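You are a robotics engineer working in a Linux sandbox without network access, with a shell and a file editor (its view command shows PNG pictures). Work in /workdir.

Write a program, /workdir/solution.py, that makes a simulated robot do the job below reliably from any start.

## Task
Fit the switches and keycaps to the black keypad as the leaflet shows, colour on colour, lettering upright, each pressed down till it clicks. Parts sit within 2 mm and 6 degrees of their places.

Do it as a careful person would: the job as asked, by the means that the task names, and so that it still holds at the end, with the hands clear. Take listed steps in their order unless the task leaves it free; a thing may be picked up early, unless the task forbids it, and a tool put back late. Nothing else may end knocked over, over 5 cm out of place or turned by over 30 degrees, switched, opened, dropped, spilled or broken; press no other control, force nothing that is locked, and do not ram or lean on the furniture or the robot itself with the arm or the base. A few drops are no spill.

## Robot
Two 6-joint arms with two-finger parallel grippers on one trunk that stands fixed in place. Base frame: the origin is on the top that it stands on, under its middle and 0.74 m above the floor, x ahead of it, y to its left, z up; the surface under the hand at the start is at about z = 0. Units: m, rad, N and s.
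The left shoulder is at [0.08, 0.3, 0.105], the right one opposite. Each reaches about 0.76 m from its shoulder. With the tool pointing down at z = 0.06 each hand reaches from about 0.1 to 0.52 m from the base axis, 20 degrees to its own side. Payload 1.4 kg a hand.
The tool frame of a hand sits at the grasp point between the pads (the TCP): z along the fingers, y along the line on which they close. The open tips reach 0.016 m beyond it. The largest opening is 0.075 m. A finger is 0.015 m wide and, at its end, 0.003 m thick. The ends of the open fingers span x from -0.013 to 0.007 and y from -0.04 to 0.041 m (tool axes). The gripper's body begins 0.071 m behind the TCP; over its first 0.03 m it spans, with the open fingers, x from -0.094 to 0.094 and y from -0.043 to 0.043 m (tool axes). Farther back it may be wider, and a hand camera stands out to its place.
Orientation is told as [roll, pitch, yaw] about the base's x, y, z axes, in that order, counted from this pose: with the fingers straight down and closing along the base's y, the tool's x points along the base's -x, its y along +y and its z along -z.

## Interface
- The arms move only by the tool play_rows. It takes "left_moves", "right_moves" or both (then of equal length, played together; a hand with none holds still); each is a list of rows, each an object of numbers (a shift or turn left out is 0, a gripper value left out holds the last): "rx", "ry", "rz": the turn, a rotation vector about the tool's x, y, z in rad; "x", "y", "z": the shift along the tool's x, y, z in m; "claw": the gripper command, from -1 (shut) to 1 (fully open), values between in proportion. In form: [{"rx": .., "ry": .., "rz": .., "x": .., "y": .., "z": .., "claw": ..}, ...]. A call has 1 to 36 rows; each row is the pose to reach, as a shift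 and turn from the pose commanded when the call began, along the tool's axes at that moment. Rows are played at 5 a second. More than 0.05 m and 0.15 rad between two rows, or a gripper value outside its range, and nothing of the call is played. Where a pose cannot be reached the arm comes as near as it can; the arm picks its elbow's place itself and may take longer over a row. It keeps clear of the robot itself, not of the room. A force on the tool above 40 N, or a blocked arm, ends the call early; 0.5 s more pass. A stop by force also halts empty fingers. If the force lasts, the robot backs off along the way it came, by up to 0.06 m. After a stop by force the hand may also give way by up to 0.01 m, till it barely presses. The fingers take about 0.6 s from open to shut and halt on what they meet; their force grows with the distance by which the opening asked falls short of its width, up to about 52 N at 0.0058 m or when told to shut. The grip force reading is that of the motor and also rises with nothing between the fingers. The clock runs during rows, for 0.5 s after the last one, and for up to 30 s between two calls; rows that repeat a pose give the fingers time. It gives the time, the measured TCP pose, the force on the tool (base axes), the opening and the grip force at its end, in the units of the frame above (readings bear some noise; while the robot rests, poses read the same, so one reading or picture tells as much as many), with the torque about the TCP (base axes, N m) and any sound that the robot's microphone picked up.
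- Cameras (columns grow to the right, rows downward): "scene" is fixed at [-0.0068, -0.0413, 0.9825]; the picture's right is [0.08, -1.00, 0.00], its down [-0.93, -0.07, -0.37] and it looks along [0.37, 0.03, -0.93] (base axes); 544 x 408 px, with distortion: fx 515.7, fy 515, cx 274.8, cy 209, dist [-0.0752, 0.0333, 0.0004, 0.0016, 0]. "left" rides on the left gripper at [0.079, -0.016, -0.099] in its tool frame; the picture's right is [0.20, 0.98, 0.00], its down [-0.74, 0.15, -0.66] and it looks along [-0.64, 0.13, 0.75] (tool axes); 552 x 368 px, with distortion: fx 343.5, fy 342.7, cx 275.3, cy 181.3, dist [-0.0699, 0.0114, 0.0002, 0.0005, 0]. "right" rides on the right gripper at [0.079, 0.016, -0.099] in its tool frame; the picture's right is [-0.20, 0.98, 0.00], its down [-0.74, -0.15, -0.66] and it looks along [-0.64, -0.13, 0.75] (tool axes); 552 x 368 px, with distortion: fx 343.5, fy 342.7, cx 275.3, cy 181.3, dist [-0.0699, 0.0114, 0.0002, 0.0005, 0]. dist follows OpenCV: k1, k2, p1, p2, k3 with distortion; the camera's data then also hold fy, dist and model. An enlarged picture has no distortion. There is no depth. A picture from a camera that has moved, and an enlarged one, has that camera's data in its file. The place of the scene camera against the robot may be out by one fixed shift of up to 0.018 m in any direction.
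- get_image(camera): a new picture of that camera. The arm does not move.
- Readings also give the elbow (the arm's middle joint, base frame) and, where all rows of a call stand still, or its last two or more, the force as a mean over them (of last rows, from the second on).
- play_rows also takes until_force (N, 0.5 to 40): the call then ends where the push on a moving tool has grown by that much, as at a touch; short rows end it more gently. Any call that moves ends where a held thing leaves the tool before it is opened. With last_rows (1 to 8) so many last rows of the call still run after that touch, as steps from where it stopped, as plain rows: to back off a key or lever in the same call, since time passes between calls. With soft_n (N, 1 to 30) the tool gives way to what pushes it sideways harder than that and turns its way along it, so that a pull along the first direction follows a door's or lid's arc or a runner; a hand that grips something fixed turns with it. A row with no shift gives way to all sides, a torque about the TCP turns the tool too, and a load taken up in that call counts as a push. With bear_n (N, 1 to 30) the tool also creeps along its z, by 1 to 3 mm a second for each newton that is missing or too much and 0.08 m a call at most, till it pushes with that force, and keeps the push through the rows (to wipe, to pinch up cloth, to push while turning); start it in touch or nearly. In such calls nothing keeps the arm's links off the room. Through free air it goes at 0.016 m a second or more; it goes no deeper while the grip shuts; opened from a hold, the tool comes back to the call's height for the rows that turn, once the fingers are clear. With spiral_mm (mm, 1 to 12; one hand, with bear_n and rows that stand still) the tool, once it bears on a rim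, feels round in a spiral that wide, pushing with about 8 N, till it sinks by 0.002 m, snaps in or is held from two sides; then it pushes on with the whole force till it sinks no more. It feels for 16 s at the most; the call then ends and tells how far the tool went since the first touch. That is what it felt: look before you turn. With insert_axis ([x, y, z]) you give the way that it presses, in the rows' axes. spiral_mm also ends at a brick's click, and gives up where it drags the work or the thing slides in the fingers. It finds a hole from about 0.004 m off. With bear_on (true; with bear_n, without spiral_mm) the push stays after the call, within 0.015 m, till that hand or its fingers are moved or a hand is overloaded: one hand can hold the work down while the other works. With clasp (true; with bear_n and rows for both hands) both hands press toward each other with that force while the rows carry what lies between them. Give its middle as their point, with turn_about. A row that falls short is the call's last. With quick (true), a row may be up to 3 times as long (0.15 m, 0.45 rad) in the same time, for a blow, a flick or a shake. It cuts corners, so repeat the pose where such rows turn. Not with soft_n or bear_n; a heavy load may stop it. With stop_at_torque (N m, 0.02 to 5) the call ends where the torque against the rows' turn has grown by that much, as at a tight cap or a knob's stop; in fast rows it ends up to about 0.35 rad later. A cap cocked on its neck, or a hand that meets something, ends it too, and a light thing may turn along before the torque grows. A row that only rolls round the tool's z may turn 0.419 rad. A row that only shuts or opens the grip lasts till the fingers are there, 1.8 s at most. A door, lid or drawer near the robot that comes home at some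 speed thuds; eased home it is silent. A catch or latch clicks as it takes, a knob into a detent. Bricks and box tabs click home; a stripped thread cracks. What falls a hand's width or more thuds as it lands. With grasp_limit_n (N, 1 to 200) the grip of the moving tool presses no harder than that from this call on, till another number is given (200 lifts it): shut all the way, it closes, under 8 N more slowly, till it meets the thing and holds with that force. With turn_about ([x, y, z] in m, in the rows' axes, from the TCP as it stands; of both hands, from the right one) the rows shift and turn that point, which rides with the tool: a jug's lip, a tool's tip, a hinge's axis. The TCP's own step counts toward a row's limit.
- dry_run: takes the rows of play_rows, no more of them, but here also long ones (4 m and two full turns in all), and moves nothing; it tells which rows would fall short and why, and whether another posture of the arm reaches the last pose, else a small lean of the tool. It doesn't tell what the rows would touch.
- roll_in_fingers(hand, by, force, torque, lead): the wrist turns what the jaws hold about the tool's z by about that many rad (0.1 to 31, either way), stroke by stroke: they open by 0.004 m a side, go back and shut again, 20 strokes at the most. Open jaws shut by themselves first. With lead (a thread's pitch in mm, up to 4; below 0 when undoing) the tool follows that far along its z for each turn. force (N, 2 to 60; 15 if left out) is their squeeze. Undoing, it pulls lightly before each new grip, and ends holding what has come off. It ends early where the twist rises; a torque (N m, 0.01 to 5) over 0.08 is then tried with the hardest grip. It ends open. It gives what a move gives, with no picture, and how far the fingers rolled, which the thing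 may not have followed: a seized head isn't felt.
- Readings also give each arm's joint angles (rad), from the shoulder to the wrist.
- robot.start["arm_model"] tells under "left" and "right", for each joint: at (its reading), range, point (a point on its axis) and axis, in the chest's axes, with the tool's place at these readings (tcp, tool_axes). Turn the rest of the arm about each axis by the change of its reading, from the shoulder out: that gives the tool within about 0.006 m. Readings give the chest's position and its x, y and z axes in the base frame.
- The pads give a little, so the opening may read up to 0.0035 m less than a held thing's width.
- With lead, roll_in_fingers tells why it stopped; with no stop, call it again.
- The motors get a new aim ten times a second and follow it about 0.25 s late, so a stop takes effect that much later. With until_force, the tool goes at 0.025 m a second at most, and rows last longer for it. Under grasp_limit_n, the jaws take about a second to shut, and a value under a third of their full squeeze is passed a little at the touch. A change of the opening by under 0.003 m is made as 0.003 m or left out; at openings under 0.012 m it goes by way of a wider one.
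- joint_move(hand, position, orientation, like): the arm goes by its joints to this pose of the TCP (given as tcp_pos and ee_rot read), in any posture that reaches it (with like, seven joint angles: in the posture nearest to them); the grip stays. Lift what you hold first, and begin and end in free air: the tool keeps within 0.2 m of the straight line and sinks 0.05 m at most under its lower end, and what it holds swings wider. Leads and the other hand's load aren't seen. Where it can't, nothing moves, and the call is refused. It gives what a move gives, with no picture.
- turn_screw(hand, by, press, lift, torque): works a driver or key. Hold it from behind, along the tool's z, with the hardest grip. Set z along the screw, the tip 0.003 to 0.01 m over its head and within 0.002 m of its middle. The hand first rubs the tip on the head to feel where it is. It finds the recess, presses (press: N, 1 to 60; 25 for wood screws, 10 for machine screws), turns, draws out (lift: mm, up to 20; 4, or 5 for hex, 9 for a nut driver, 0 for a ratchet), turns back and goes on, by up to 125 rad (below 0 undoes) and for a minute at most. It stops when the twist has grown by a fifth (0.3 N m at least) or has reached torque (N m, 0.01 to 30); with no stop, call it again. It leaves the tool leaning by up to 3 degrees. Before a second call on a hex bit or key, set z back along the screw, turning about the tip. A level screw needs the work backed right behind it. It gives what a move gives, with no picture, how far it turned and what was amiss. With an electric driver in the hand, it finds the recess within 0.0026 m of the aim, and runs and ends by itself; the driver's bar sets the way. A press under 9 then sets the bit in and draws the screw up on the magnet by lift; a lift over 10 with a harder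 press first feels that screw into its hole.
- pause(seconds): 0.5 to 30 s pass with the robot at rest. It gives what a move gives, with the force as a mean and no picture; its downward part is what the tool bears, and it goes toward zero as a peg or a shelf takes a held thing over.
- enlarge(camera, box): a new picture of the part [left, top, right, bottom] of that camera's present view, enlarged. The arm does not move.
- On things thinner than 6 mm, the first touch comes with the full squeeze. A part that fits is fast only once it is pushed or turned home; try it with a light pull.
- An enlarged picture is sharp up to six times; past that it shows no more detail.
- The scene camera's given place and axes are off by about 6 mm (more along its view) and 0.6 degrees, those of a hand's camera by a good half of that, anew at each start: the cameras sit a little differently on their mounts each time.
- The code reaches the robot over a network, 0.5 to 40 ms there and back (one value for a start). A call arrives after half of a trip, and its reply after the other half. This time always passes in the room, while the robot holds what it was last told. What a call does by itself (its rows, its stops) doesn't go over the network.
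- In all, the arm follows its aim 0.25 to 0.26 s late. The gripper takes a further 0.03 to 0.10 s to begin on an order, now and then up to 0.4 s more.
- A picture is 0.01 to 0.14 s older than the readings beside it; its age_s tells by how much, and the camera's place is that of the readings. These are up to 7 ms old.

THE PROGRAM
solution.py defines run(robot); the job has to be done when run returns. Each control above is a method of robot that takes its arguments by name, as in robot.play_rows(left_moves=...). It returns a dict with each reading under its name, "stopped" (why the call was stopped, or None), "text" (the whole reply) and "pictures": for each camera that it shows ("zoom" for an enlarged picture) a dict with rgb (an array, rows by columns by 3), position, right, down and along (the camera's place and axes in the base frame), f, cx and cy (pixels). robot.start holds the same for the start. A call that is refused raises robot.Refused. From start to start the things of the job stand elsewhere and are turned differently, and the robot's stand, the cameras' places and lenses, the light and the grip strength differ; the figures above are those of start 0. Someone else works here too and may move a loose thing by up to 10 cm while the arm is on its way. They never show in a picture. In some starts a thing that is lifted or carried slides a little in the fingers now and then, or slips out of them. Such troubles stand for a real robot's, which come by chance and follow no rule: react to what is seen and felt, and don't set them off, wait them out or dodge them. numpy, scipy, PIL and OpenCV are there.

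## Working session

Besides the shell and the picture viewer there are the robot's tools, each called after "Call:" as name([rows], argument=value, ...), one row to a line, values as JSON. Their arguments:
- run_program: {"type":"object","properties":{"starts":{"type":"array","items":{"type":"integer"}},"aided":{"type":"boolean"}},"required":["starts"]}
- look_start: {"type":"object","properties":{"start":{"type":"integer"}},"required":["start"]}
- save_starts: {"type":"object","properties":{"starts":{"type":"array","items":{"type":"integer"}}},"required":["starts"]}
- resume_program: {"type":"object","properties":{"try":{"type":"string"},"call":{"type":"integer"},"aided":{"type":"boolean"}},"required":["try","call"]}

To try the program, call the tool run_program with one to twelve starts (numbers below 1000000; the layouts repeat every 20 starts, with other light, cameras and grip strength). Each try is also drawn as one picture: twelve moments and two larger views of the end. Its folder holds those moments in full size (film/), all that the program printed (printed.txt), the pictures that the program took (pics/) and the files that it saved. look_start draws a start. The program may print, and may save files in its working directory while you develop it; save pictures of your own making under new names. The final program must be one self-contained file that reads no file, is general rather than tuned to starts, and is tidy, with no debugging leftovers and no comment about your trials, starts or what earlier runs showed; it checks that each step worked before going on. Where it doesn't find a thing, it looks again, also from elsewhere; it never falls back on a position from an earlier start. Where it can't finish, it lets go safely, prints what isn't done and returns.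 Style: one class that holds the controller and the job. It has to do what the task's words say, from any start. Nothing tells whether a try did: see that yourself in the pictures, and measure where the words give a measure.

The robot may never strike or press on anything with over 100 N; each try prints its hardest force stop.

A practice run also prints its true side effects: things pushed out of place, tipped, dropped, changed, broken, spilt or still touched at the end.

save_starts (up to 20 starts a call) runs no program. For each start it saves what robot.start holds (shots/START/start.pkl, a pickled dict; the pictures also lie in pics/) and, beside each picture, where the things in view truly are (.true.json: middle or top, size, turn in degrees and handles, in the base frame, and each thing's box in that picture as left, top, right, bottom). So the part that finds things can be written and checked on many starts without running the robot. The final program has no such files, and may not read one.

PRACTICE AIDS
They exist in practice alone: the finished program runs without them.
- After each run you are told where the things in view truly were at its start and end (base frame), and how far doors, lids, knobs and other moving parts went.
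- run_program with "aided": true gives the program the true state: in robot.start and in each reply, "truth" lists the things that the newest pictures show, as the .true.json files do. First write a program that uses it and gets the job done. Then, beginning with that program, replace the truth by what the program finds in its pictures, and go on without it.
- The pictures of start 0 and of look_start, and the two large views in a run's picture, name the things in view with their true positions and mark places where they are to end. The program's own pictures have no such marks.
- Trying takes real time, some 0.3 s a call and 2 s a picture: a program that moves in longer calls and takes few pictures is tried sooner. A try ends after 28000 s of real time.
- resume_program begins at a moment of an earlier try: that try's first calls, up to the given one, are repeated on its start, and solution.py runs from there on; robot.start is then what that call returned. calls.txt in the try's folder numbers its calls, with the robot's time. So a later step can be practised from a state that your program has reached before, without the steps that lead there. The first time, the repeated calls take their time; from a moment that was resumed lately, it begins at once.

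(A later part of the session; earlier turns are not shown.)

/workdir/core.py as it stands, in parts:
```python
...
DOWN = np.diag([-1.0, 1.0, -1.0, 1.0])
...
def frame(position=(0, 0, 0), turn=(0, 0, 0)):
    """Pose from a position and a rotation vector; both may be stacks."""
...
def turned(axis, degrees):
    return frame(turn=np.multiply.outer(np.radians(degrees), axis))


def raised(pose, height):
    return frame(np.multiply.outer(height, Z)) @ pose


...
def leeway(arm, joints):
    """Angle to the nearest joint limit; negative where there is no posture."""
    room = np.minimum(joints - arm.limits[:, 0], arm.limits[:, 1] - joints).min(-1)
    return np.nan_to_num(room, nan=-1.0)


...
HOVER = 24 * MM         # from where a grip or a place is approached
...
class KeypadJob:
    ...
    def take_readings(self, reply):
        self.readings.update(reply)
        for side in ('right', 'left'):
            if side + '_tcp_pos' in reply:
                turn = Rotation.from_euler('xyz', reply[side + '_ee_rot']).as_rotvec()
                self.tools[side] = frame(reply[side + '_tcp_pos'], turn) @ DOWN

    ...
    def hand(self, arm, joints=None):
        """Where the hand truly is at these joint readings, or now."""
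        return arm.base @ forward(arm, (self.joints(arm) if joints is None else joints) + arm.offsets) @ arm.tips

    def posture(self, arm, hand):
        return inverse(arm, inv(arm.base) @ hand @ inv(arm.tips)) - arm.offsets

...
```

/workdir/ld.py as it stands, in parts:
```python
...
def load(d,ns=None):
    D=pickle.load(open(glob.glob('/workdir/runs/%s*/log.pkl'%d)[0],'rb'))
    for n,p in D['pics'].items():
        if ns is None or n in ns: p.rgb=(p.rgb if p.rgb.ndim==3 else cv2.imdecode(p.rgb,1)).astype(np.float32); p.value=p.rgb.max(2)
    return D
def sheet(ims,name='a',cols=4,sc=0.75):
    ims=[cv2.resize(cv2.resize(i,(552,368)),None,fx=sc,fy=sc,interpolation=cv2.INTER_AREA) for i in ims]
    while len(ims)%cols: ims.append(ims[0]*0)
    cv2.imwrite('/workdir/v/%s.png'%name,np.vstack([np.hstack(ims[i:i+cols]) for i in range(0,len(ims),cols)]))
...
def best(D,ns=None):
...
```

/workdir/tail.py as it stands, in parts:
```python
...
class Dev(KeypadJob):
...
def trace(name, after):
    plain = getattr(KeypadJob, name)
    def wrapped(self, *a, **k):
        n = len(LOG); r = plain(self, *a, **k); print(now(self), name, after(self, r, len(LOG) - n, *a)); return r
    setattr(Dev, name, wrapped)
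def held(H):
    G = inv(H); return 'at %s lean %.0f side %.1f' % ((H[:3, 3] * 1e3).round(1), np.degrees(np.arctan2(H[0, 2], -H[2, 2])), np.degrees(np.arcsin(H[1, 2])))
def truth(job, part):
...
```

```bash
cd /workdir && sed -n '160,200p' runs/032_start10/trace.txt | cut -c1-170; echo; sed -n '362,480p' runs/032_start0/trace.txt | grep -vE 'measure_keypad|align' | cut -c1-170
```

```text
 716s #322 note blue switch [ 210.6 -240.4   16.8   29.5   89. ] gap 0.3  score 0.80 TRUE [0.227, -0.237, 0.016] yaw -89.0 tilt 30
 716s #322 -- advance blue switch
 716s #322 choose_grip right at [0.  0.  2.3] lean -0 side -0.0 hand tilt -30 yaw 90
 728s #327 note blue switch [ 210.9 -241.9   16.7   31.    90.3] gap 0.7  score 0.84 TRUE [0.227, -0.237, 0.016] yaw -89.0 tilt 30
 728s #327 choose_grip right at [ 0.  -0.   2.3] lean -5 side 0.0 hand tilt -26 yaw 90
 732s #328 align 0 tries, left [0.2 0.3 0.1 0.  0.1 0.2]
 736s #330 withdraw calls 1 kept
 736s #331 measure_held at [-1.7 -0.2  1.4] lean -5 side -0.6 open 14.4 score 0.73 fits 3 TRUE [0.227, -0.237, 0.04] yaw -90.0 tilt 30
 736s #331 -- advance blue switch
 747s #334 measure_held at [-1.4 -0.1  0.7] lean -4 side -0.8 open 14.4 score 0.69 fits 3 TRUE [0.296, -0.238, 0.054] yaw 91.0 tilt 1
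 747s #335 measure_keypad [-0.3 -0.1 -0.4 -0.1  0.1  0.1] score 0.97
 751s #337 measure_held at [-1.4 -0.1  0.7] lean -4 side -0.9 open 14.4 score 0.73 fits 3 TRUE [0.297, -0.238, 0.04] yaw 90.0 tilt 2
 751s #338 measure_keypad [-0.7 -0.7 -0.4 -0.2  0.2  0.2] score 0.98
 751s #338 line_up calls 5
   push [-3.1 -0.1  1.1 -0.3  2.5 -0. ] [-1.5, 0.2, 1.2] open 14.4
   push [-4.3  0.5  0.6 -0.5  2.6  0.1] [0.3, -0.8, 7.6] open 14.4
   push [-4.2 -0.2  0.4 -0.4  2.7  0.1] [-0.6, 0.4, 7.8] open 14.4
 759s #342 measure_held at [-1.4 -0.2  0.8] lean -4 side -0.4 open 14.4 score 0.72 fits 3 TRUE [0.295, -0.238, 0.03] yaw 90.0 tilt 0
 759s #343 measure_keypad [-1.6 -0.7 -1.3 -0.5  0.3  0.3] score 0.98
 759s #343 stand_off [-0.2 -0.3  0.8]
  #344 play_rows None ['heard: snap']
   push [-4.3  0.1 -0.5 -0.4  2.7  0.1] [-0.6, -0.1, 13.3] open 14.4
  #345 play_rows None ['heard: pop']
 767s #348 note blue switch [ 279.5 -242.2   29.6    0.5  -90.8] gap 0.0  score 0.77 TRUE [0.295, -0.238, 0.03] yaw 90.0 tilt 0
 767s #349 measure_keypad [-0.3 -0.3 -0.8 -0.3  0.2  0.3] score 0.97
 767s #349 check_seat blue switch seated False clicked False height 1.45
 767s #349 -- advance blue switch
 770s #352 note blue switch [ 280.  -242.3   28.9    0.9  -91.1] gap 0.0  score 0.78 TRUE [0.295, -0.238, 0.03] yaw 90.0 tilt 0
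 770s #353 measure_keypad [ 0.3 -0.2 -1.1 -0.2  0.1  0. ] score 0.97
 770s #353 check_seat blue switch seated False clicked False height 1.50
 779s #356 align 1 tries, left [-0.1 -0.2 -0.6 -0.2  0.6  0. ]
   push [-1.2  0.1  2.4 -0.   1.1 -0. ] [-1.2, -0.6, 5.0] open 0.0
   push [-1.5 -0.6  1.5 -0.   1.3 -0.1] [-1.1, -0.6, 8.7] open 0.0
  #359 play_rows None ['heard: snap']
   push [-1.8 -0.7  0.6 -0.1  1.5 -0.1] [-1.5, -0.6, 8.4] open 0.0
 790s #362 note blue switch [ 280.  -242.2   28.     0.6  -91. ] gap 0.0  score 0.75 TRUE [0.295, -0.238, 0.029] yaw 90.0 tilt 0
 790s #363 measure_keypad [ 0.1 -0.2 -1.  -0.2  0.1  0.1] score 0.97
 790s #363 check_seat blue switch seated True clicked True height 0.10
 790s #363 push_home True
 790s #363 -- advance orange switch
 790s #363 choose_grip right at [ 0.3  0.  -2.1] lean -100 side 0.0 hand tilt -3 yaw -25

1241s #596 measure_held at [0.8 0.2 1.3] lean -11 side -3.6 open 17.5 score 0.90 fits 3 TRUE [0.344, -0.098, 0.04] yaw -90.0 tilt 1
1241s #597 stand_off [-0.1 -0.   0.7]
  #598 play_rows None ['heard: snap']
   push [-1.7  0.4 -1.9 -0.9  1.5  0.1] [-0.5, 0.3, 11.4] open 17.5
1248s #602 note yellow cap [ 332.6 -103.7   32.8    0.2  -90.9] gap 0.0 F score 0.97 TRUE [0.345, -0.098, 0.039] yaw -90.0 tilt 0
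1248s #603 check_seat yellow cap seated True clicked True height 0.14
1248s #603 -- advance green cap
1248s #603 choose_grip right at [-0.  0.  4.] lean 0 side -0.0 hand tilt -0 yaw 102
1256s #607 note green cap [ 405.5 -268.1    6.5    0.3  -77.7] gap -0.2 F score 0.96 TRUE [0.42, -0.261, 0.012] yaw -77.0 tilt 0
1256s #607 choose_grip right at [0. 0. 4.] lean -0 side 0.0 hand tilt -0 yaw 102
1267s #611 withdraw calls 1 kept
1267s #612 measure_held at [ 0.5 -0.   3.5] lean -0 side -0.2 open 17.1 score 0.91 fits 3 TRUE [0.418, -0.263, 0.036] yaw -77.0 tilt 0
1267s #612 -- advance green cap
1271s #614 measure_held at [0.7 0.  3.3] lean -0 side -0.3 open 17.1 score 0.83 fits 3 TRUE [0.343, -0.118, 0.062] yaw -90.0 tilt 0
1274s #617 measure_held at [0.7 0.  3.3] lean -0 side -0.2 open 17.1 score 0.88 fits 3 TRUE [0.346, -0.118, 0.051] yaw -90.0 tilt 2
1274s #618 line_up calls 5
1278s #619 DROP green cap from [0.   0.01 0.01] TRUE [0.345, -0.118, 0.04] yaw -90.0 tilt 0
trouble: let go on purpose
1278s #619 -- advance green cap
1281s #622 measure_held at [-0.7  0.1  2.6] lean -0 side -1.2 open 17.1 score 0.96 fits 3 TRUE [0.344, -0.119, 0.043] yaw -89.0 tilt 1
1281s #623 stand_off [-0.6 -1.   3.3]
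1290s #627 withdraw calls 7 LEFT IN
1295s #632 note green cap [ 331.8 -124.9   34.5    0.3  -91.1] gap 0.0 F score 0.94 TRUE [0.345, -0.118, 0.04] yaw -90.0 tilt 0
1295s #633 check_seat green cap seated False clicked False height 1.62
   push [-0.3 -0.7  3.2 -0.5  0.3 -0. ] [-0.4, -0.9, 2.6] open 0.0
   push [-0.   0.7 -1.5 -0.   0.8 -0.2] [-0.6, -0.4, 7.5] open 0.0
   push [-0.   1.6 -1.6 -0.   0.8 -0.1] [-0.1, 0.8, 8.0] open 0.0
   push [-0.4  2.3 -2.8  0.1  0.8 -0. ] [-0.5, 0.5, 11.0] open 0.0
   push [ 0.1  2.1 -3.5  0.1  0.9 -0.2] [-0.3, -0.3, 15.2] open 0.0
   push [-0.1  2.6 -5.1  0.3  0.9 -0.2] [1.7, 0.3, 21.4] open 0.0
   push [ 0.3  2.5 -6.1  0.4  0.9 -0.3] [0.1, 0.0, 23.8] open 0.0
1318s #645 note green cap [ 331.9 -128.2   36.    12.2   93.8] gap 0.0 F score 0.83 TRUE [0.345, -0.118, 0.038] yaw -90.0 tilt 9
1318s #646 check_seat green cap seated False clicked False height inf
1318s #646 push_home True
1318s #646 -- advance green cap
1322s #649 note green cap [ 332.4 -125.5   32.4    9.6   91. ] gap 0.0 F score 0.92 TRUE [0.345, -0.118, 0.038] yaw -90.0 tilt 9
1322s #650 check_seat green cap seated False clicked False height -1.82
   push [-0.6 -0.6  0.8 -0.6  0.7 -0.1] [0.3, -0.4, 1.9] open 0.0
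   push [-0.6 -0.2 -1.2 -0.5  0.8 -0.3] [0.2, 0.7, 6.3] open 0.0
   push [-0.8  0.2 -1.1 -0.5  0.8 -0.1] [-0.5, 0.4, 7.1] open 0.0
   push [-0.4  0.  -2.2 -0.4  0.9 -0.3] [-0.5, 0.1, 11.1] open 0.0
   push [-0.5  0.5 -3.4 -0.3  1.  -0.2] [-1.0, -1.0, 14.7] open 0.0
   push [-0.6  0.7 -4.1 -0.2  1.  -0.4] [1.3, 0.3, 21.2] open 0.0
   push [-0.4  1.4 -5.5 -0.2  1.  -0.4] [1.0, -0.1, 24.3] open 0.0
1358s #666 note green cap [ 332.3 -129.    36.4   13.2  102.1] gap 0.0 F score 0.77 TRUE [0.345, -0.118, 0.038] yaw -90.0 tilt 10
1358s #667 check_seat green cap seated False clicked False height inf
1358s #667 push_home True
1358s #667 -- advance green cap
1362s #670 note green cap [ 331.5 -127.2   35.2   12.2  100.1] gap 0.0 F score 0.81 TRUE [0.345, -0.118, 0.038] yaw -90.0 tilt 10
1362s #671 check_seat green cap seated False clicked False height inf
1362s #671 push_home False
1362s #671 choose_grip right at [-0. -0.  6.] lean -0 side 0.0 hand tilt -12 yaw 88
1367s #675 note green cap [ 331.8 -125.7   32.6   10.3  100.1] gap 0.0 F score 0.93 TRUE [0.345, -0.118, 0.038] yaw -90.0 tilt 10
1367s #675 choose_grip right at [-0.5  0.   4. ] lean 5 side 0.0 hand tilt -15 yaw 89
1375s #679 measure_held at [-0.3 -0.   2.7] lean 5 side 0.3 open 17.5 score 0.93 fits 3 TRUE [0.344, -0.117, 0.039] yaw -90.0 tilt 10
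1375s #680 stand_off [ 0.2 -0.2 -0.1]
1383s #684 withdraw calls 7 LEFT IN
1383s #684 -- advance green cap
1386s #687 note green cap [ 331.1 -127.8   37.6    5.6  -91.3] gap 0.0 F score 0.84 TRUE [0.344, -0.118, 0.039] yaw -90.0 tilt 1
1386s #688 check_seat green cap seated False clicked False height -1.94
   push [-0.8 -0.7  2.  -0.6  0.7 -0. ] [-1.7, -1.3, -0.3] open 0.0
   push [ 0.   1.8 -1.5 -0.1  0.7  0. ] [-0.6, 1.0, 6.1] open 0.0
   push [ 0.   1.7 -1.6 -0.1  0.7 -0.1] [0.3, 1.1, 7.4] open 0.0
   push [-0.   1.8 -2.9  0.1  0.9 -0.1] [-1.0, -0.5, 11.1] open 0.0
   push [-0.1  1.9 -3.9  0.1  1.  -0.3] [-0.5, -0.6, 14.5] open 0.0
   push [ 0.   2.4 -5.2  0.2  1.  -0.2] [1.2, -1.0, 19.0] open 0.0
   push [ 0.2  2.5 -6.1  0.3  1.  -0.2] [0.3, -0.9, 23.8] open 0.0
1413s #701 note green cap [ 331.8 -128.4   36.2   12.9  102.1] gap 0.0 F score 0.81 TRUE [0.344, -0.117, 0.038] yaw -90.0 tilt 10
1413s #702 check_seat green cap seated False clicked False height inf
1413s #702 push_home True
1413s #702 -- advance green cap
1416s #705 note green cap [ 331.5 -127.2   35.4   12.   100.9] gap 0.0 F score 0.82 TRUE [0.344, -0.117, 0.038] yaw -90.0 tilt 10
1416s #706 check_seat green cap seated False clicked False height inf
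1416s #706 push_home False
1416s #706 choose_grip right at [-0.  0.  6.] lean 0 side 0.0 hand tilt -12 yaw 88
1422s #710 note green cap [ 331.3 -126.3   33.2   10.7  100.7] gap 0.0 F score 0.93 TRUE [0.344, -0.117, 0.038] yaw -90.0 tilt 10
1422s #710 choose_grip right at [-0.  0.  4.] lean -0 side 0.0 hand tilt -10 yaw 89
1430s #714 measure_held at [-0.6 -0.   4.1] lean 1 side 0.2 open 17.1 score 0.92 fits 3 TRUE [0.344, -0.118, 0.04] yaw -90.0 tilt 10
1430s #715 stand_off [ 0.2 -0.3 -0.5]
1438s #719 withdraw calls 7 LEFT IN
1438s #719 -- advance green cap
1442s #722 note green cap [ 331.1 -126.3   35.9    3.3  -90.9] gap 0.0 F score 0.88 TRUE [0.344, -0.118, 0.039] yaw -90.0 tilt 0
1442s #723 check_seat green cap seated False clicked False height -1.14
   push [-0.6 -0.3  1.6 -0.5  0.5  0. ] [-0.8, -1.0, 1.0] open 0.0
   push [-0.4  1.  -1.4 -0.1  0.9 -0.1] [-1.1, 1.1, 5.9] open 0.0
   push [-0.5  1.4 -1.5 -0.1  0.7 -0. ] [-0.4, 1.0, 6.3] open 0.0
   push [-0.4  1.9 -2.5  0.2  0.9 -0.1] [0.0, 0.0, 10.7] open 0.0
   push [-0.3  2.3 -3.8  0.1  1.  -0.2] [0.6, -0.1, 14.6] open 0.0
   push [-0.1  2.3 -4.8  0.2  1.  -0.3] [-0.6, -0.1, 18.9] open 0.0
   push [-0.1  2.9 -5.9  0.4  0.9 -0.3] [0.4, 0.0, 25.6] open 0.0
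1468s #736 note green cap [ 331.6 -128.4   36.5   12.6  104. ] gap 0.0 F score 0.77 TRUE [0.344, -0.117, 0.038] yaw -90.0 tilt 9
1468s #737 check_seat green cap seated False clicked False height inf
1468s #737 push_home True
1468s #737 -- advance green cap
1472s #740 note green cap [ 331.3 -125.1   32.3    9.8  103.3] gap 0.0 F score 0.93 TRUE [0.344, -0.117, 0.038] yaw -90.0 tilt 9
```

```bash
cd /workdir && sed -n '480,540p' runs/032_start0/trace.txt | grep -vE 'measure_keypad|align' | cut -c1-170; grep -n 'heard' runs/032_start0/trace.txt; cat runs/032_start0/printed.txt | tail -30 | cut -c1-200
```

```text
1472s #740 note green cap [ 331.3 -125.1   32.3    9.8  103.3] gap 0.0 F score 0.93 TRUE [0.344, -0.117, 0.038] yaw -90.0 tilt 9
1472s #741 check_seat green cap seated False clicked False height -1.93
   push [-1.2 -1.2  0.7 -0.6  0.7  0. ] [-1.5, -0.6, 2.1] open 0.0
   push [-0.7 -0.4 -1.  -0.3  0.8 -0.2] [-0.7, -0.2, 6.9] open 0.0
   push [-0.7 -0.5 -1.  -0.4  0.8 -0.2] [-1.1, 0.2, 6.4] open 0.0
   push [-0.7 -0.2 -2.1 -0.2  0.9 -0.4] [-0.9, 1.5, 10.8] open 0.0
   push [-0.8  0.4 -3.5 -0.2  0.9 -0.3] [1.1, -0.3, 16.6] open 0.0
   push [-0.8  1.2 -4.4 -0.1  1.  -0.3] [1.2, -0.1, 20.4] open 0.0
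   push [-0.5  1.  -5.5  0.   1.  -0.4] [0.5, -0.1, 25.9] open 0.0
1498s #754 note green cap [ 331.3 -128.4   36.4   13.5  104.1] gap 0.0 F score 0.74 TRUE [0.344, -0.117, 0.038] yaw -90.0 tilt 10
1498s #755 check_seat green cap seated False clicked False height inf
1498s #755 push_home True
1498s #755 -- advance green cap
1502s #758 note green cap [ 331.1 -125.    32.2   10.6  103.3] gap 0.0 F score 0.92 TRUE [0.344, -0.117, 0.038] yaw -90.0 tilt 10
1502s #759 check_seat green cap seated False clicked False height -1.66
   push [-0.8 -0.8  0.8 -0.6  0.6  0. ] [0.1, -1.4, 2.1] open 0.0
   push [-0.2 -0.  -1.1 -0.2  0.7 -0.2] [0.1, 0.5, 7.4] open 0.0
   push [-0.4  0.2 -1.2 -0.2  0.7 -0.2] [0.0, -0.6, 6.8] open 0.0
   push [ 0.2 -0.1 -2.3 -0.2  0.8 -0.4] [-1.2, -0.6, 11.3] open 0.0
   push [ 0.   0.3 -3.5 -0.2  0.8 -0.4] [-0.2, -0.9, 16.2] open 0.0
   push [-0.4  1.3 -4.8 -0.1  0.8 -0.3] [-0.3, -0.5, 20.0] open 0.0
   push [-0.3  1.6 -5.4  0.1  0.8 -0.3] [0.5, -1.5, 24.2] open 0.0
1525s #771 note green cap [ 330.9 -125.6   32.2   10.6   92. ] gap 0.0 F score 0.93 TRUE [0.344, -0.117, 0.038] yaw -89.0 tilt 10
1525s #772 check_seat green cap seated True clicked False height -1.88
1525s #772 push_home True
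1525s #772 -- advance blue cap
1525s #772 choose_grip right at [-0.5 -0.   4. ] lean 5 side 0.0 hand tilt -5 yaw -27
1536s #776 note blue cap [ 332.2 -243.     6.6    0.5  -26.6] gap -0.1 F score 0.96 TRUE [0.347, -0.236, 0.012] yaw -26.0 tilt 0
1536s #776 choose_grip right at [-0.5  0.   4. ] lean 5 side -0.0 hand tilt -5 yaw -27
1550s #781 withdraw calls 1 kept
1550s #782 measure_held at [ 0.3 -0.2  2.3] lean 5 side 2.4 open 17.5 score 0.96 fits 3 TRUE [0.347, -0.236, 0.038] yaw -25.0 tilt 2
1550s #782 -- advance blue cap
1556s #784 measure_held at [ 0.3 -0.2  2.3] lean 5 side 2.3 open 17.5 score 0.94 fits 3 TRUE [0.343, -0.139, 0.06] yaw -90.0 tilt 0
1559s #787 measure_held at [ 0.3 -0.2  2.2] lean 5 side 2.3 open 17.5 score 0.93 fits 3 TRUE [0.347, -0.137, 0.053] yaw -89.0 tilt 2
1561s #790 measure_held at [ 0.3 -0.2  2.2] lean 5 side 2.2 open 17.5 score 0.93 fits 3 TRUE [0.346, -0.138, 0.049] yaw -90.0 tilt 1
1568s #794 measure_held at [ 0.3 -0.2  2.2] lean 5 side 2.2 open 17.5 score 0.93 fits 3 TRUE [0.345, -0.137, 0.05] yaw -89.0 tilt 1
1568s #795 line_up calls 12
   push [-1.5 -1.   1.2 -0.8  1.7 -0.1] [-1.1, -0.5, 1.8] open 17.5
   push [-1.5 -2.2 -0.2 -0.9  1.8 -0.2] [-0.4, 0.9, 7.3] open 17.5
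   push [-1.6 -2.2 -0.2 -0.9  1.8 -0.2] [-1.2, -0.3, 7.9] open 17.5
1577s #799 measure_held at [ 0.4 -0.2  2.2] lean 5 side 2.2 open 17.5 score 0.92 fits 3 TRUE [0.344, -0.138, 0.04] yaw -89.0 tilt 0
1577s #800 stand_off [-0.2  0.   0.8]
  #801 play_rows None ['heard: snap']
   push [-2.5 -2.8 -2.  -1.2  2.1 -0.2] [-0.2, 0.5, 11.0] open 17.5
1584s #805 note blue cap [ 331.7 -142.9   35.5    2.2  -90.5] gap 0.0 F score 0.87 TRUE [0.344, -0.138, 0.039] yaw -89.0 tilt 0
1584s #806 check_seat blue cap seated True clicked True height -0.71
1584s #806 -- advance orange cap
104:  #236 play_rows None ['heard: snap']
154:  #304 play_rows None ['heard: snap']
204:  #374 play_rows None ['heard: snap']
248:  #440 play_rows None ['heard: snap']
283:  #488 play_rows None ['heard: snap']
321:  #539 play_rows None ['heard: snap']
365:  #598 play_rows None ['heard: snap']
535:  #801 play_rows None ['heard: snap']
565:  #835 play_rows None ['heard: snap']
real 1903 cpu 207 1653s #842 not done 0
```

```bash
cd /workdir && export OMP_NUM_THREADS=1 && cat > q1.py <<'E'
exec(open('ld.py').read()); import __main__, solution
ns=[622,632,645,649,679,687,701,771,799,805,839,840,841]
D=load('032_start0',ns)
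print([n for n in D['pics'] if n in ns])
sheet(best(D,ns)[:16])
for i in list(range(617,650))+[771,805,841]:
    l=D['log'][i]; t={t['name']:t for t in l['reply'].get('truth',[])}
    print(i+1,l['name'],[(k,v['centre'],v['yaw'],v['tilt']) for k,v in t.items() if 'green' in k])
E
python q1.py
```

```text
[622, 632, 645, 649, 679, 687, 701, 771, 799, 805, 839, 840]
618 enlarge [('green key switch', [0.345, -0.118, 0.029], 90.0, 0), ('green keycap', [0.346, -0.118, 0.051], -90.0, 2)]
619 play_rows [('green key switch', [0.345, -0.118, 0.029], 90.0, 0), ('green keycap', [0.345, -0.118, 0.04], -90.0, 0)]
620 play_rows [('green key switch', [0.345, -0.118, 0.029], 90.0, 0), ('green keycap', [0.344, -0.118, 0.04], -89.0, 1)]
621 play_rows [('green key switch', [0.345, -0.118, 0.029], 90.0, 0), ('green keycap', [0.344, -0.119, 0.043], -89.0, 1)]
622 enlarge [('green key switch', [0.345, -0.118, 0.029], 90.0, 0), ('green keycap', [0.344, -0.119, 0.043], -89.0, 1)]
623 enlarge [('green key switch', [0.345, -0.118, 0.029], 90.0, 0), ('green keycap', [0.344, -0.119, 0.043], -89.0, 1)]
624 play_rows [('green key switch', [0.345, -0.118, 0.029], 90.0, 0), ('green keycap', [0.345, -0.118, 0.04], -89.0, 1)]
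625 play_rows [('green key switch', [0.345, -0.118, 0.029], 90.0, 0), ('green keycap', [0.345, -0.118, 0.04], -89.0, 1)]
626 play_rows [('green key switch', [0.345, -0.118, 0.029], 90.0, 0), ('green keycap', [0.345, -0.118, 0.04], -90.0, 0)]
627 play_rows [('green key switch', [0.345, -0.118, 0.029], 90.0, 0), ('green keycap', [0.345, -0.118, 0.04], -90.0, 0)]
628 joint_move [('green key switch', [0.345, -0.118, 0.029], 90.0, 0), ('green keycap', [0.345, -0.118, 0.04], -90.0, 0)]
629 joint_move [('green key switch', [0.345, -0.118, 0.029], 90.0, 0), ('green keycap', [0.345, -0.118, 0.04], -90.0, 0)]
630 play_rows [('green key switch', [0.345, -0.118, 0.029], 90.0, 0), ('green keycap', [0.345, -0.118, 0.04], -90.0, 0)]
631 play_rows [('green key switch', [0.345, -0.118, 0.029], 90.0, 0), ('green keycap', [0.345, -0.118, 0.04], -90.0, 0)]
632 enlarge [('green key switch', [0.345, -0.118, 0.029], 90.0, 0), ('green keycap', [0.345, -0.118, 0.04], -90.0, 0)]
633 enlarge [('green key switch', [0.345, -0.118, 0.029], 90.0, 0), ('green keycap', [0.345, -0.118, 0.04], -90.0, 0)]
634 play_rows [('green key switch', [0.345, -0.118, 0.029], 90.0, 0), ('green keycap', [0.345, -0.118, 0.04], -90.0, 0)]
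635 play_rows [('green key switch', [0.345, -0.118, 0.029], 90.0, 0), ('green keycap', [0.345, -0.118, 0.04], -90.0, 0)]
636 play_rows [('green key switch', [0.345, -0.118, 0.029], 90.0, 0), ('green keycap', [0.345, -0.118, 0.04], -90.0, 2)]
637 play_rows [('green key switch', [0.345, -0.118, 0.029], 90.0, 0), ('green keycap', [0.345, -0.118, 0.038], -90.0, 10)]
638 play_rows [('green key switch', [0.345, -0.118, 0.029], 90.0, 0), ('green keycap', [0.345, -0.118, 0.038], -90.0, 10)]
639 play_rows [('green key switch', [0.345, -0.118, 0.029], 90.0, 0), ('green keycap', [0.345, -0.118, 0.038], -90.0, 10)]
640 play_rows [('green key switch', [0.345, -0.118, 0.029], 90.0, 0), ('green keycap', [0.345, -0.118, 0.037], -90.0, 10)]
641 play_rows [('green key switch', [0.345, -0.118, 0.029], 90.0, 0), ('green keycap', [0.345, -0.118, 0.037], -90.0, 10)]
642 play_rows [('green key switch', [0.345, -0.118, 0.029], 90.0, 1), ('green keycap', [0.345, -0.118, 0.036], -90.0, 9)]
643 play_rows [('green key switch', [0.345, -0.118, 0.029], 90.0, 0), ('green keycap', [0.345, -0.118, 0.038], -90.0, 9)]
644 play_rows [('green key switch', [0.345, -0.118, 0.029], 90.0, 0), ('green keycap', [0.345, -0.118, 0.038], -90.0, 9)]
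645 enlarge [('green key switch', [0.345, -0.118, 0.029], 90.0, 0), ('green keycap', [0.345, -0.118, 0.038], -90.0, 9)]
646 enlarge [('green key switch', [0.345, -0.118, 0.029], 90.0, 0), ('green keycap', [0.345, -0.118, 0.038], -90.0, 9)]
647 play_rows [('green key switch', [0.345, -0.118, 0.029], 90.0, 0), ('green keycap', [0.345, -0.118, 0.038], -90.0, 9)]
648 play_rows [('green key switch', [0.345, -0.118, 0.029], 90.0, 0), ('green keycap', [0.345, -0.118, 0.038], -90.0, 9)]
649 enlarge [('green key switch', [0.345, -0.118, 0.029], 90.0, 0), ('green keycap', [0.345, -0.118, 0.038], -90.0, 9)]
650 enlarge [('green key switch', [0.345, -0.118, 0.029], 90.0, 0), ('green keycap', [0.345, -0.118, 0.038], -90.0, 9)]
772 enlarge [('green key switch', [0.344, -0.118, 0.029], 91.0, 0), ('green keycap', [0.344, -0.117, 0.038], -89.0, 10)]
806 enlarge [('green key switch', [0.344, -0.118, 0.029], 91.0, 0), ('green keycap', [0.344, -0.118, 0.039], -89.0, 0)]
842 play_rows [('green key switch', [0.344, -0.118, 0.029], 91.0, 0), ('green keycap', [0.344, -0.118, 0.039], -89.0, 1)]
```

View /workdir/v/a.png

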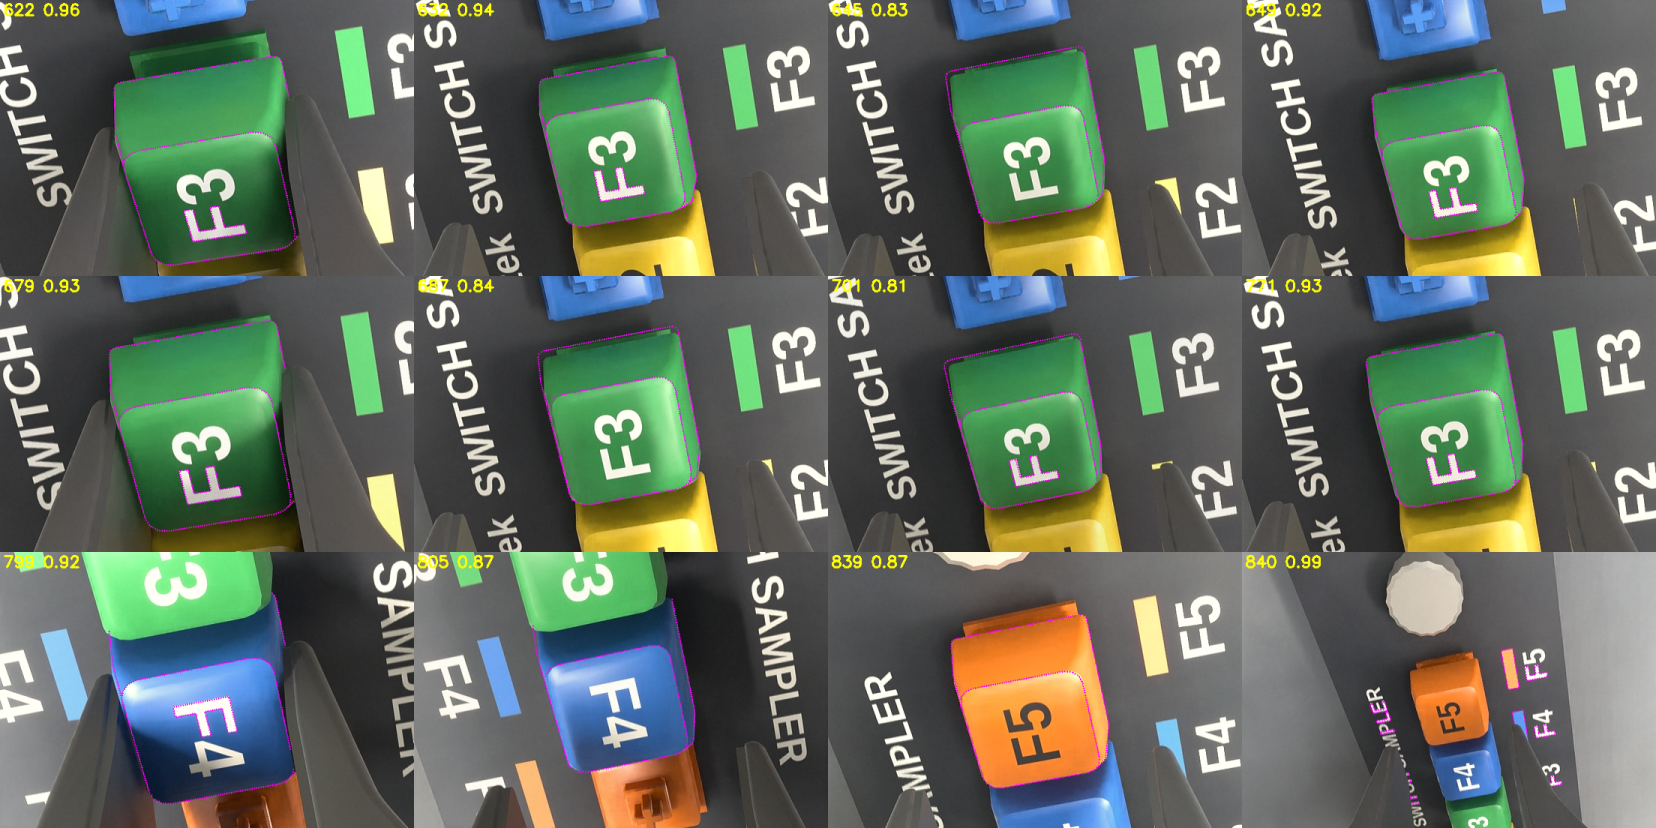

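```bash
cd /workdir && export OMP_NUM_THREADS=1 && cat > q3.py <<'E'
exec(open('ld.py').read()); import __main__, solution, re
for d in sorted(glob.glob('runs/03[0-2]_start*')):
    lines=open(d+'/trace.txt').read().split('\n')
    idx=[i for i,l in enumerate(lines) if 'open 0.0' in l and 'push' in l and not ('open 0.0' in lines[i-1]) and not ('heard' in lines[i-1] and 'open 0.0' in lines[i-2])]
    if not idx: continue
    D=pickle.load(open(d+'/log.pkl','rb')); job=Dev.__new__(Dev); vars(job).update(D['state'])
    for i in idx:
        n=int(re.search(r'#(\d+)',lines[i-1]).group(1))
        j=i
        while 'push' in lines[j] or 'heard' in lines[j]: j+=1
        npush=sum('push [' in l for l in lines[i:j]); snap=any('snap' in l for l in lines[i:j])
        name=[l for l in lines[:i] if '-- advance' in l][-1].split('advance ')[1]
        l=D['log'][n+npush-1]; side='left' if 'left_moves' in l['args'] else 'right'; arm=[a for a in job.arms if a.side==side][0]
        job.readings={}; job.tools={}; job.take_readings(l['reply']); H=inv(job.keypad)@job.hand(arm)
        tn=name.replace('switch','key switch').replace('cap','keycap')
        tr=lambda k:[(t['centre'][2],t['tilt']) for t in D['log'][k]['reply'].get('truth',[]) if t['name']==tn]
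        col=name.split()[0]
        print(d[5:],n,name,'pushes',npush,'snap' if snap else '-','lean %.0f'%np.degrees(np.arcsin(H[2,0])),'dx %.1f dy %.1f'%((H[0,3]-job.sockets[col])*1e3,H[1,3]*1e3),'xdir %.0f'%H[0,0],tr(n-1),tr(n+npush+1))
E
python q3.py
```

```text
030_start14 211 red switch pushes 4 snap lean 1 dx -0.1 dy -0.4 xdir 1 [(0.03, 0)] [(0.029, 0)]
031_start19 279 yellow switch pushes 7 - lean 0 dx -3.3 dy -5.0 xdir 1 [(0.029, 0)] [(0.029, 0)]
031_start20 177 red switch pushes 7 - lean 0 dx -3.7 dy -2.1 xdir 1 [(0.029, 0)] [(0.029, 0)]
031_start21 394 orange switch pushes 4 snap lean 0 dx -0.2 dy -1.6 xdir 1 [(0.03, 0)] [(0.029, 0)]
031_start3 172 red switch pushes 4 snap lean 0 dx -2.5 dy -2.2 xdir 1 [(0.03, 0)] [(0.029, 0)]
031_start5 622 orange cap pushes 7 - lean 0 dx -2.0 dy -3.5 xdir 1 [(0.039, 0)] [(0.039, 0)]
032_start0 635 green cap pushes 7 - lean 9 dx -5.0 dy -0.8 xdir 1 [(0.04, 0)] [(0.038, 9)]
032_start0 656 green cap pushes 7 - lean 10 dx -4.7 dy -1.7 xdir 1 [(0.038, 9)] [(0.038, 10)]
032_start0 691 green cap pushes 7 - lean 9 dx -4.4 dy -2.2 xdir 1 [(0.039, 1)] [(0.038, 10)]
032_start0 726 green cap pushes 7 - lean 9 dx -5.6 dy -2.7 xdir 1 [(0.039, 0)] [(0.038, 9)]
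032_start0 744 green cap pushes 7 - lean 10 dx -3.3 dy -3.2 xdir 1 [(0.038, 9)] [(0.038, 10)]
032_start0 761 green cap pushes 7 - lean 10 dx -3.5 dy -2.3 xdir 1 [(0.038, 10)] [(0.038, 10)]
032_start1 252 red switch pushes 7 - lean 1 dx -1.7 dy -3.6 xdir 1 [(0.029, 0)] [(0.029, 0)]
032_start10 135 red switch pushes 4 snap lean -1 dx 0.7 dy -3.1 xdir -1 [(0.03, 0)] [(0.029, 0)]
032_start10 356 blue switch pushes 3 snap lean -0 dx 0.1 dy -1.4 xdir -1 [(0.03, 0)] [(0.029, 0)]
032_start10 571 green cap pushes 4 snap lean -0 dx -0.4 dy -0.9 xdir -1 [(0.04, 0)] [(0.039, 0)]
032_start12 439 orange switch pushes 7 - lean -1 dx -0.9 dy -5.3 xdir -1 [(0.029, 0)] [(0.029, 0)]
032_start12 513 yellow cap pushes 4 snap lean 1 dx -1.7 dy -1.7 xdir 1 [(0.04, 0)] [(0.039, 0)]
032_start13 155 red switch pushes 4 snap lean -14 dx -1.5 dy -1.4 xdir 1 [(0.03, 0)] [(0.029, 0)]
032_start13 614 green cap pushes 7 - lean 10 dx -3.8 dy -4.9 xdir 1 [(0.04, 0)] [(0.038, 10)]
032_start2 184 red switch pushes 7 - lean 0 dx -1.7 dy -2.4 xdir 1 [(0.029, 0)] [(0.029, 0)]
032_start2 477 blue switch pushes 7 - lean 0 dx -1.5 dy -3.7 xdir 1 [(0.029, 0)] [(0.029, 0)]
032_start9 540 blue switch pushes 4 snap lean -0 dx -3.0 dy -1.5 xdir 1 [(0.03, 0)] [(0.029, 0)]
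```

```bash
cd /workdir && export OMP_NUM_THREADS=1 && grep -nE 'green cap' runs/032_start13/trace.txt | tail -5 | cut -c1-160; cat > q4.py <<'E'
exec(open('ld.py').read()); import __main__, solution
for d in sorted(glob.glob('runs/03[0-2]_start*')):
    D=pickle.load(open(d+'/log.pkl','rb')); last={}
    for l in D['log']:
        for t in l['reply'].get('truth',[]): last[t['name']]=t
    odd=[(k,t['centre'],t['yaw'],t['tilt']) for k,t in last.items() if 'key' in k and 'pad' not in k and (t['tilt']>1 or t['centre'][2] not in (0.029,0.039))]
    print(d[5:],odd[:3])
D=load('032_start0',[]); job=Dev.__new__(Dev); vars(job).update(D['state'])
print(job.arms[0].limits)
for x in (0.295,0.345):
  for y in np.arange(-0.27,0.04,0.04):
    H=frame((x,y,0.045))@turned(Z,90)@DOWN
    print(x,round(y,2),[ (leeway(a,job.posture(a,np.array([H,raised(H,HOVER)]))).round(2), job.posture(a,H)[3].round(2)) for a in job.arms])
E
python q4.py
```

```text
373:1324s #629 check_seat green cap seated False clicked False height inf
376:1330s #633 note green cap [ 350.  -117.5   32.3   10.8  105.1] gap 0.0 F score 0.96 TRUE [0.345, -0.118, 0.038] yaw -91.0 tilt 10
384:1342s #640 -- advance green cap
398:1368s #656 note green cap [ 352.  -118.9   33.     0.5  -89.6] gap 0.0 F score 0.97 TRUE [0.345, -0.118, 0.039] yaw -90.0 tilt 0
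400:1368s #657 check_seat green cap seated True clicked True height 0.14
030_start13 []
030_start14 []
030_start15 []
030_start16 []
030_start3 [('red key switch', [0.289, -0.013, 0.024], 48.0, 175), ('red keycap', [0.288, -0.014, 0.014], 49.0, 175), ('yellow key switch', [0.302, 0.002, 0.022], -132.0, 175)]
030_start4 []
030_start5 [('red key switch', [0.074, -0.148, 0.023], 1.0, 2), ('red keycap', [0.223, -0.21, 0.012], 91.0, 180), ('yellow key switch', [0.094, -0.148, 0.024], -179.0, 2)]
030_start6 [('red key switch', [0.295, 0.022, 0.028], 90.0, 0)]
031_start17 []
031_start18 []
031_start19 []
031_start20 []
031_start21 []
031_start22 []
031_start27 [('yellow keycap', [0.267, -0.012, 0.012], 179.0, 180)]
031_start29 []
031_start3 []
031_start5 []
032_start0 []
032_start1 []
032_start10 []
032_start11 [('red key switch', [0.269, -0.086, 0.016], 119.0, 30), ('red keycap', [0.441, -0.092, 0.012], -60.0, 0), ('yellow key switch', [0.345, 0.022, 0.028], -90.0, 157)]
032_start12 []
032_start13 []
032_start2 []
032_start7 []
032_start8 []
032_start9 []
[[-2.58  3.02]
 [-1.54  2.06]
 [ 0.03  3.05]
 [-1.54  1.54]
 [ 0.03  3.11]
 [-2.06  2.06]]
0.295 -0.27 [(array([0.53, 0.43]), np.float64(1.01)), (array([-1., -1.]), np.float64(nan))]
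0.295 -0.23 [(array([0.53, 0.43]), np.float64(1.0)), (array([-1., -1.]), np.float64(nan))]
0.295 -0.19 [(array([0.53, 0.43]), np.float64(1.01)), (array([-1., -1.]), np.float64(nan))]
0.295 -0.15 [(array([0.52, 0.42]), np.float64(1.02)), (array([-0.55, -0.55]), np.float64(1.4))]
0.295 -0.11 [(array([0.5, 0.4]), np.float64(1.04)), (array([-0.5, -0.5]), np.float64(1.27))]
0.295 -0.07 [(array([0.46, 0.37]), np.float64(1.08)), (array([-0.45, -0.45]), np.float64(1.18))]
0.295 -0.03 [(array([0.41, 0.32]), np.float64(1.13)), (array([-0.39, -0.38]), np.float64(1.12))]
0.295 0.01 [(array([0.33, 0.24]), np.float64(1.21)), (array([-0.31, -0.31]), np.float64(1.08))]
0.345 -0.27 [(array([0.52, 0.43]), np.float64(1.01)), (array([-1., -1.]), np.float64(nan))]
0.345 -0.23 [(array([0.52, 0.42]), np.float64(1.02)), (array([-1., -1.]), np.float64(nan))]
0.345 -0.19 [(array([0.5 , 0.41]), np.float64(1.03)), (array([-1., -1.]), np.float64(nan))]
0.345 -0.15 [(array([0.48, 0.39]), np.float64(1.05)), (array([-0.46, -1.  ]), np.float64(1.63))]
0.345 -0.11 [(array([0.45, 0.36]), np.float64(1.09)), (array([-0.41, -0.41]), np.float64(1.37))]
0.345 -0.07 [(array([0.4 , 0.31]), np.float64(1.14)), (array([-0.36, -0.36]), np.float64(1.26))]
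0.345 -0.03 [(array([0.33, 0.24]), np.float64(1.2)), (array([-0.29, -0.29]), np.float64(1.19))]
0.345 0.01 [(array([0.24, 0.14]), np.float64(1.3)), (array([-0.22, -0.22]), np.float64(1.13))]
```

```bash
cd /workdir && sed -n '360,400p' runs/032_start13/trace.txt | grep -vE 'measure_keypad|align' | cut -c1-150; cat > q5.py <<'E'
import glob,re,numpy as np
rows=[]
for d in sorted(glob.glob('runs/03[0-2]_start*')):
    L=open(d+'/trace.txt').read().split('\n')
    for i,l in enumerate(L):
        m=re.search(r'check_seat (\w+) (\w+) seated True clicked (\w+) height (\S+)',l)
        if m:
            n=[x for x in L[i-3:i] if ' note ' in x][-1]; v=[float(x) for x in re.search(r'\[(.*?)\]',n).group(1).split()]
            rows.append((m.group(2),m.group(3),float(m.group(4)),v[3],(v[4]+45)%90-45,d[5:],i))
for k in ('switch','cap'):
    a=np.array([r[2:5] for r in rows if r[0]==k]); print(k,len(a),np.percentile(a,[0,2,10,50,90,98,100],axis=0).round(2).T)
print([r for r in rows if r[3]>2.5 or r[2]<-0.8])
E
python q5.py
```

```text
   push [ 0.1  1.5  1.   0.2  0.3 -0. ] [-0.4, 1.2, 7.4] open 0.0
   push [ 0.6  1.   0.9  0.2  0.5 -0.2] [-0.4, 0.6, 7.5] open 0.0
   push [-0.7  1.9 -1.6  0.2  0.9 -0.1] [-1.4, -0.2, 11.4] open 0.0
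   push [-0.6  1.9 -2.9  0.2  0.9 -0. ] [1.2, 0.5, 19.7] open 0.0
   push [-0.9  2.2 -3.4  0.3  1.  -0. ] [1.5, 0.4, 23.8] open 0.0
   push [-1.   2.  -4.5  0.3  1.1 -0.1] [1.1, 0.4, 26.4] open 0.0
1321s #624 note green cap [ 350.3 -120.8   34.2   12.6  106.9] gap 0.0 F score 0.82 TRUE [0.345, -0.118, 0.038] yaw -91.0 tilt 10
1321s #625 check_seat green cap seated False clicked False height inf
1321s #625 push_home True
1321s #625 -- advance green cap
1324s #628 note green cap [ 349.2 -118.7   33.1   11.6  105.6] gap 0.0 F score 0.88 TRUE [0.345, -0.118, 0.038] yaw -91.0 tilt 10
1324s #629 check_seat green cap seated False clicked False height inf
1324s #629 push_home False
1324s #629 choose_grip right at [2.1 0.  3.6] lean -20 side 0.0 hand tilt 9 yaw 90
1330s #633 note green cap [ 350.  -117.5   32.3   10.8  105.1] gap 0.0 F score 0.96 TRUE [0.345, -0.118, 0.038] yaw -91.0 tilt 10
1330s #633 choose_grip right at [ 2.1 -0.   3.6] lean -20 side 0.0 hand tilt 10 yaw 91
1338s #637 measure_held at [ 1.1 -0.1  2.2] lean -20 side 0.6 open 17.3 score 0.90 fits 3 TRUE [0.345, -0.117, 0.046] yaw -90.0 tilt 11
1338s #638 stand_off [ 0.6 -0.3  6.8]
1342s #639 withdraw calls 4 kept
1342s #640 measure_held at [ 1.  -0.1  2.2] lean -19 side 0.6 open 17.3 score 0.97 fits 3 TRUE [0.346, -0.117, 0.07] yaw -90.0 tilt 10
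1342s #640 -- advance green cap
1345s #642 measure_held at [ 1.  -0.1  2.2] lean -19 side 0.6 open 17.3 score 0.89 fits 3 TRUE [0.346, -0.12, 0.062] yaw -90.0 tilt 0
1348s #645 measure_held at [ 1.1 -0.1  2.1] lean -20 side 0.7 open 17.3 score 0.76 fits 19 TRUE [0.347, -0.118, 0.051] yaw -90.0 tilt 2
1348s #646 line_up calls 5
   push [-1.5 -0.1  2.1 -0.6  1.5 -0.1] [-0.5, 0.3, 4.5] open 17.3
   push [-1.5 -1.4  1.2 -0.9  1.5 -0.2] [0.1, 0.0, 8.7] open 17.3
   push [-1.4 -1.5  1.1 -0.9  1.5 -0.2] [-0.7, -0.8, 8.0] open 17.3
1359s #650 measure_held at [ 1.1 -0.1  2.2] lean -20 side 0.5 open 17.3 score 0.71 fits 19 TRUE [0.345, -0.118, 0.04] yaw -90.0 tilt 0
1359s #651 stand_off [-0.1 -0.2  0.9]
  #652 play_rows None ['heard: snap']
   push [-1.4 -1.7 -0.3 -1.   1.7 -0.2] [-1.2, -0.2, 12.8] open 17.3
1368s #656 note green cap [ 352.  -118.9   33.     0.5  -89.6] gap 0.0 F score 0.97 TRUE [0.345, -0.118, 0.039] yaw -90.0 tilt 0
1368s #657 check_seat green cap seated True clicked True height 0.14
switch 135 [[-0.73 -0.39 -0.24 -0.1   0.11  0.42  0.66]
 [ 0.    0.    0.1   0.2   0.46  0.63  0.8 ]
 [-3.3  -2.8  -1.7  -0.6   1.16  2.2   2.5 ]]
cap 126 [[-1.88 -1.04 -0.23  0.12  0.29  0.48  0.6 ]
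 [ 0.1   0.1   0.2   0.4   1.1   2.7  10.6 ]
 [-3.3  -2.9  -1.75 -0.6   1.45  2.1   2.3 ]]
[('cap', 'True', -0.87, 2.9, -0.29999999999999716, '031_start21', 427), ('cap', 'False', -1.88, 10.6, 2.0, '032_start0', 508), ('cap', 'True', -1.22, 2.5, -0.5999999999999943, '032_start1', 602), ('cap', 'True', -1.55, 4.4, -1.4000000000000057, '032_start10', 426)]
```

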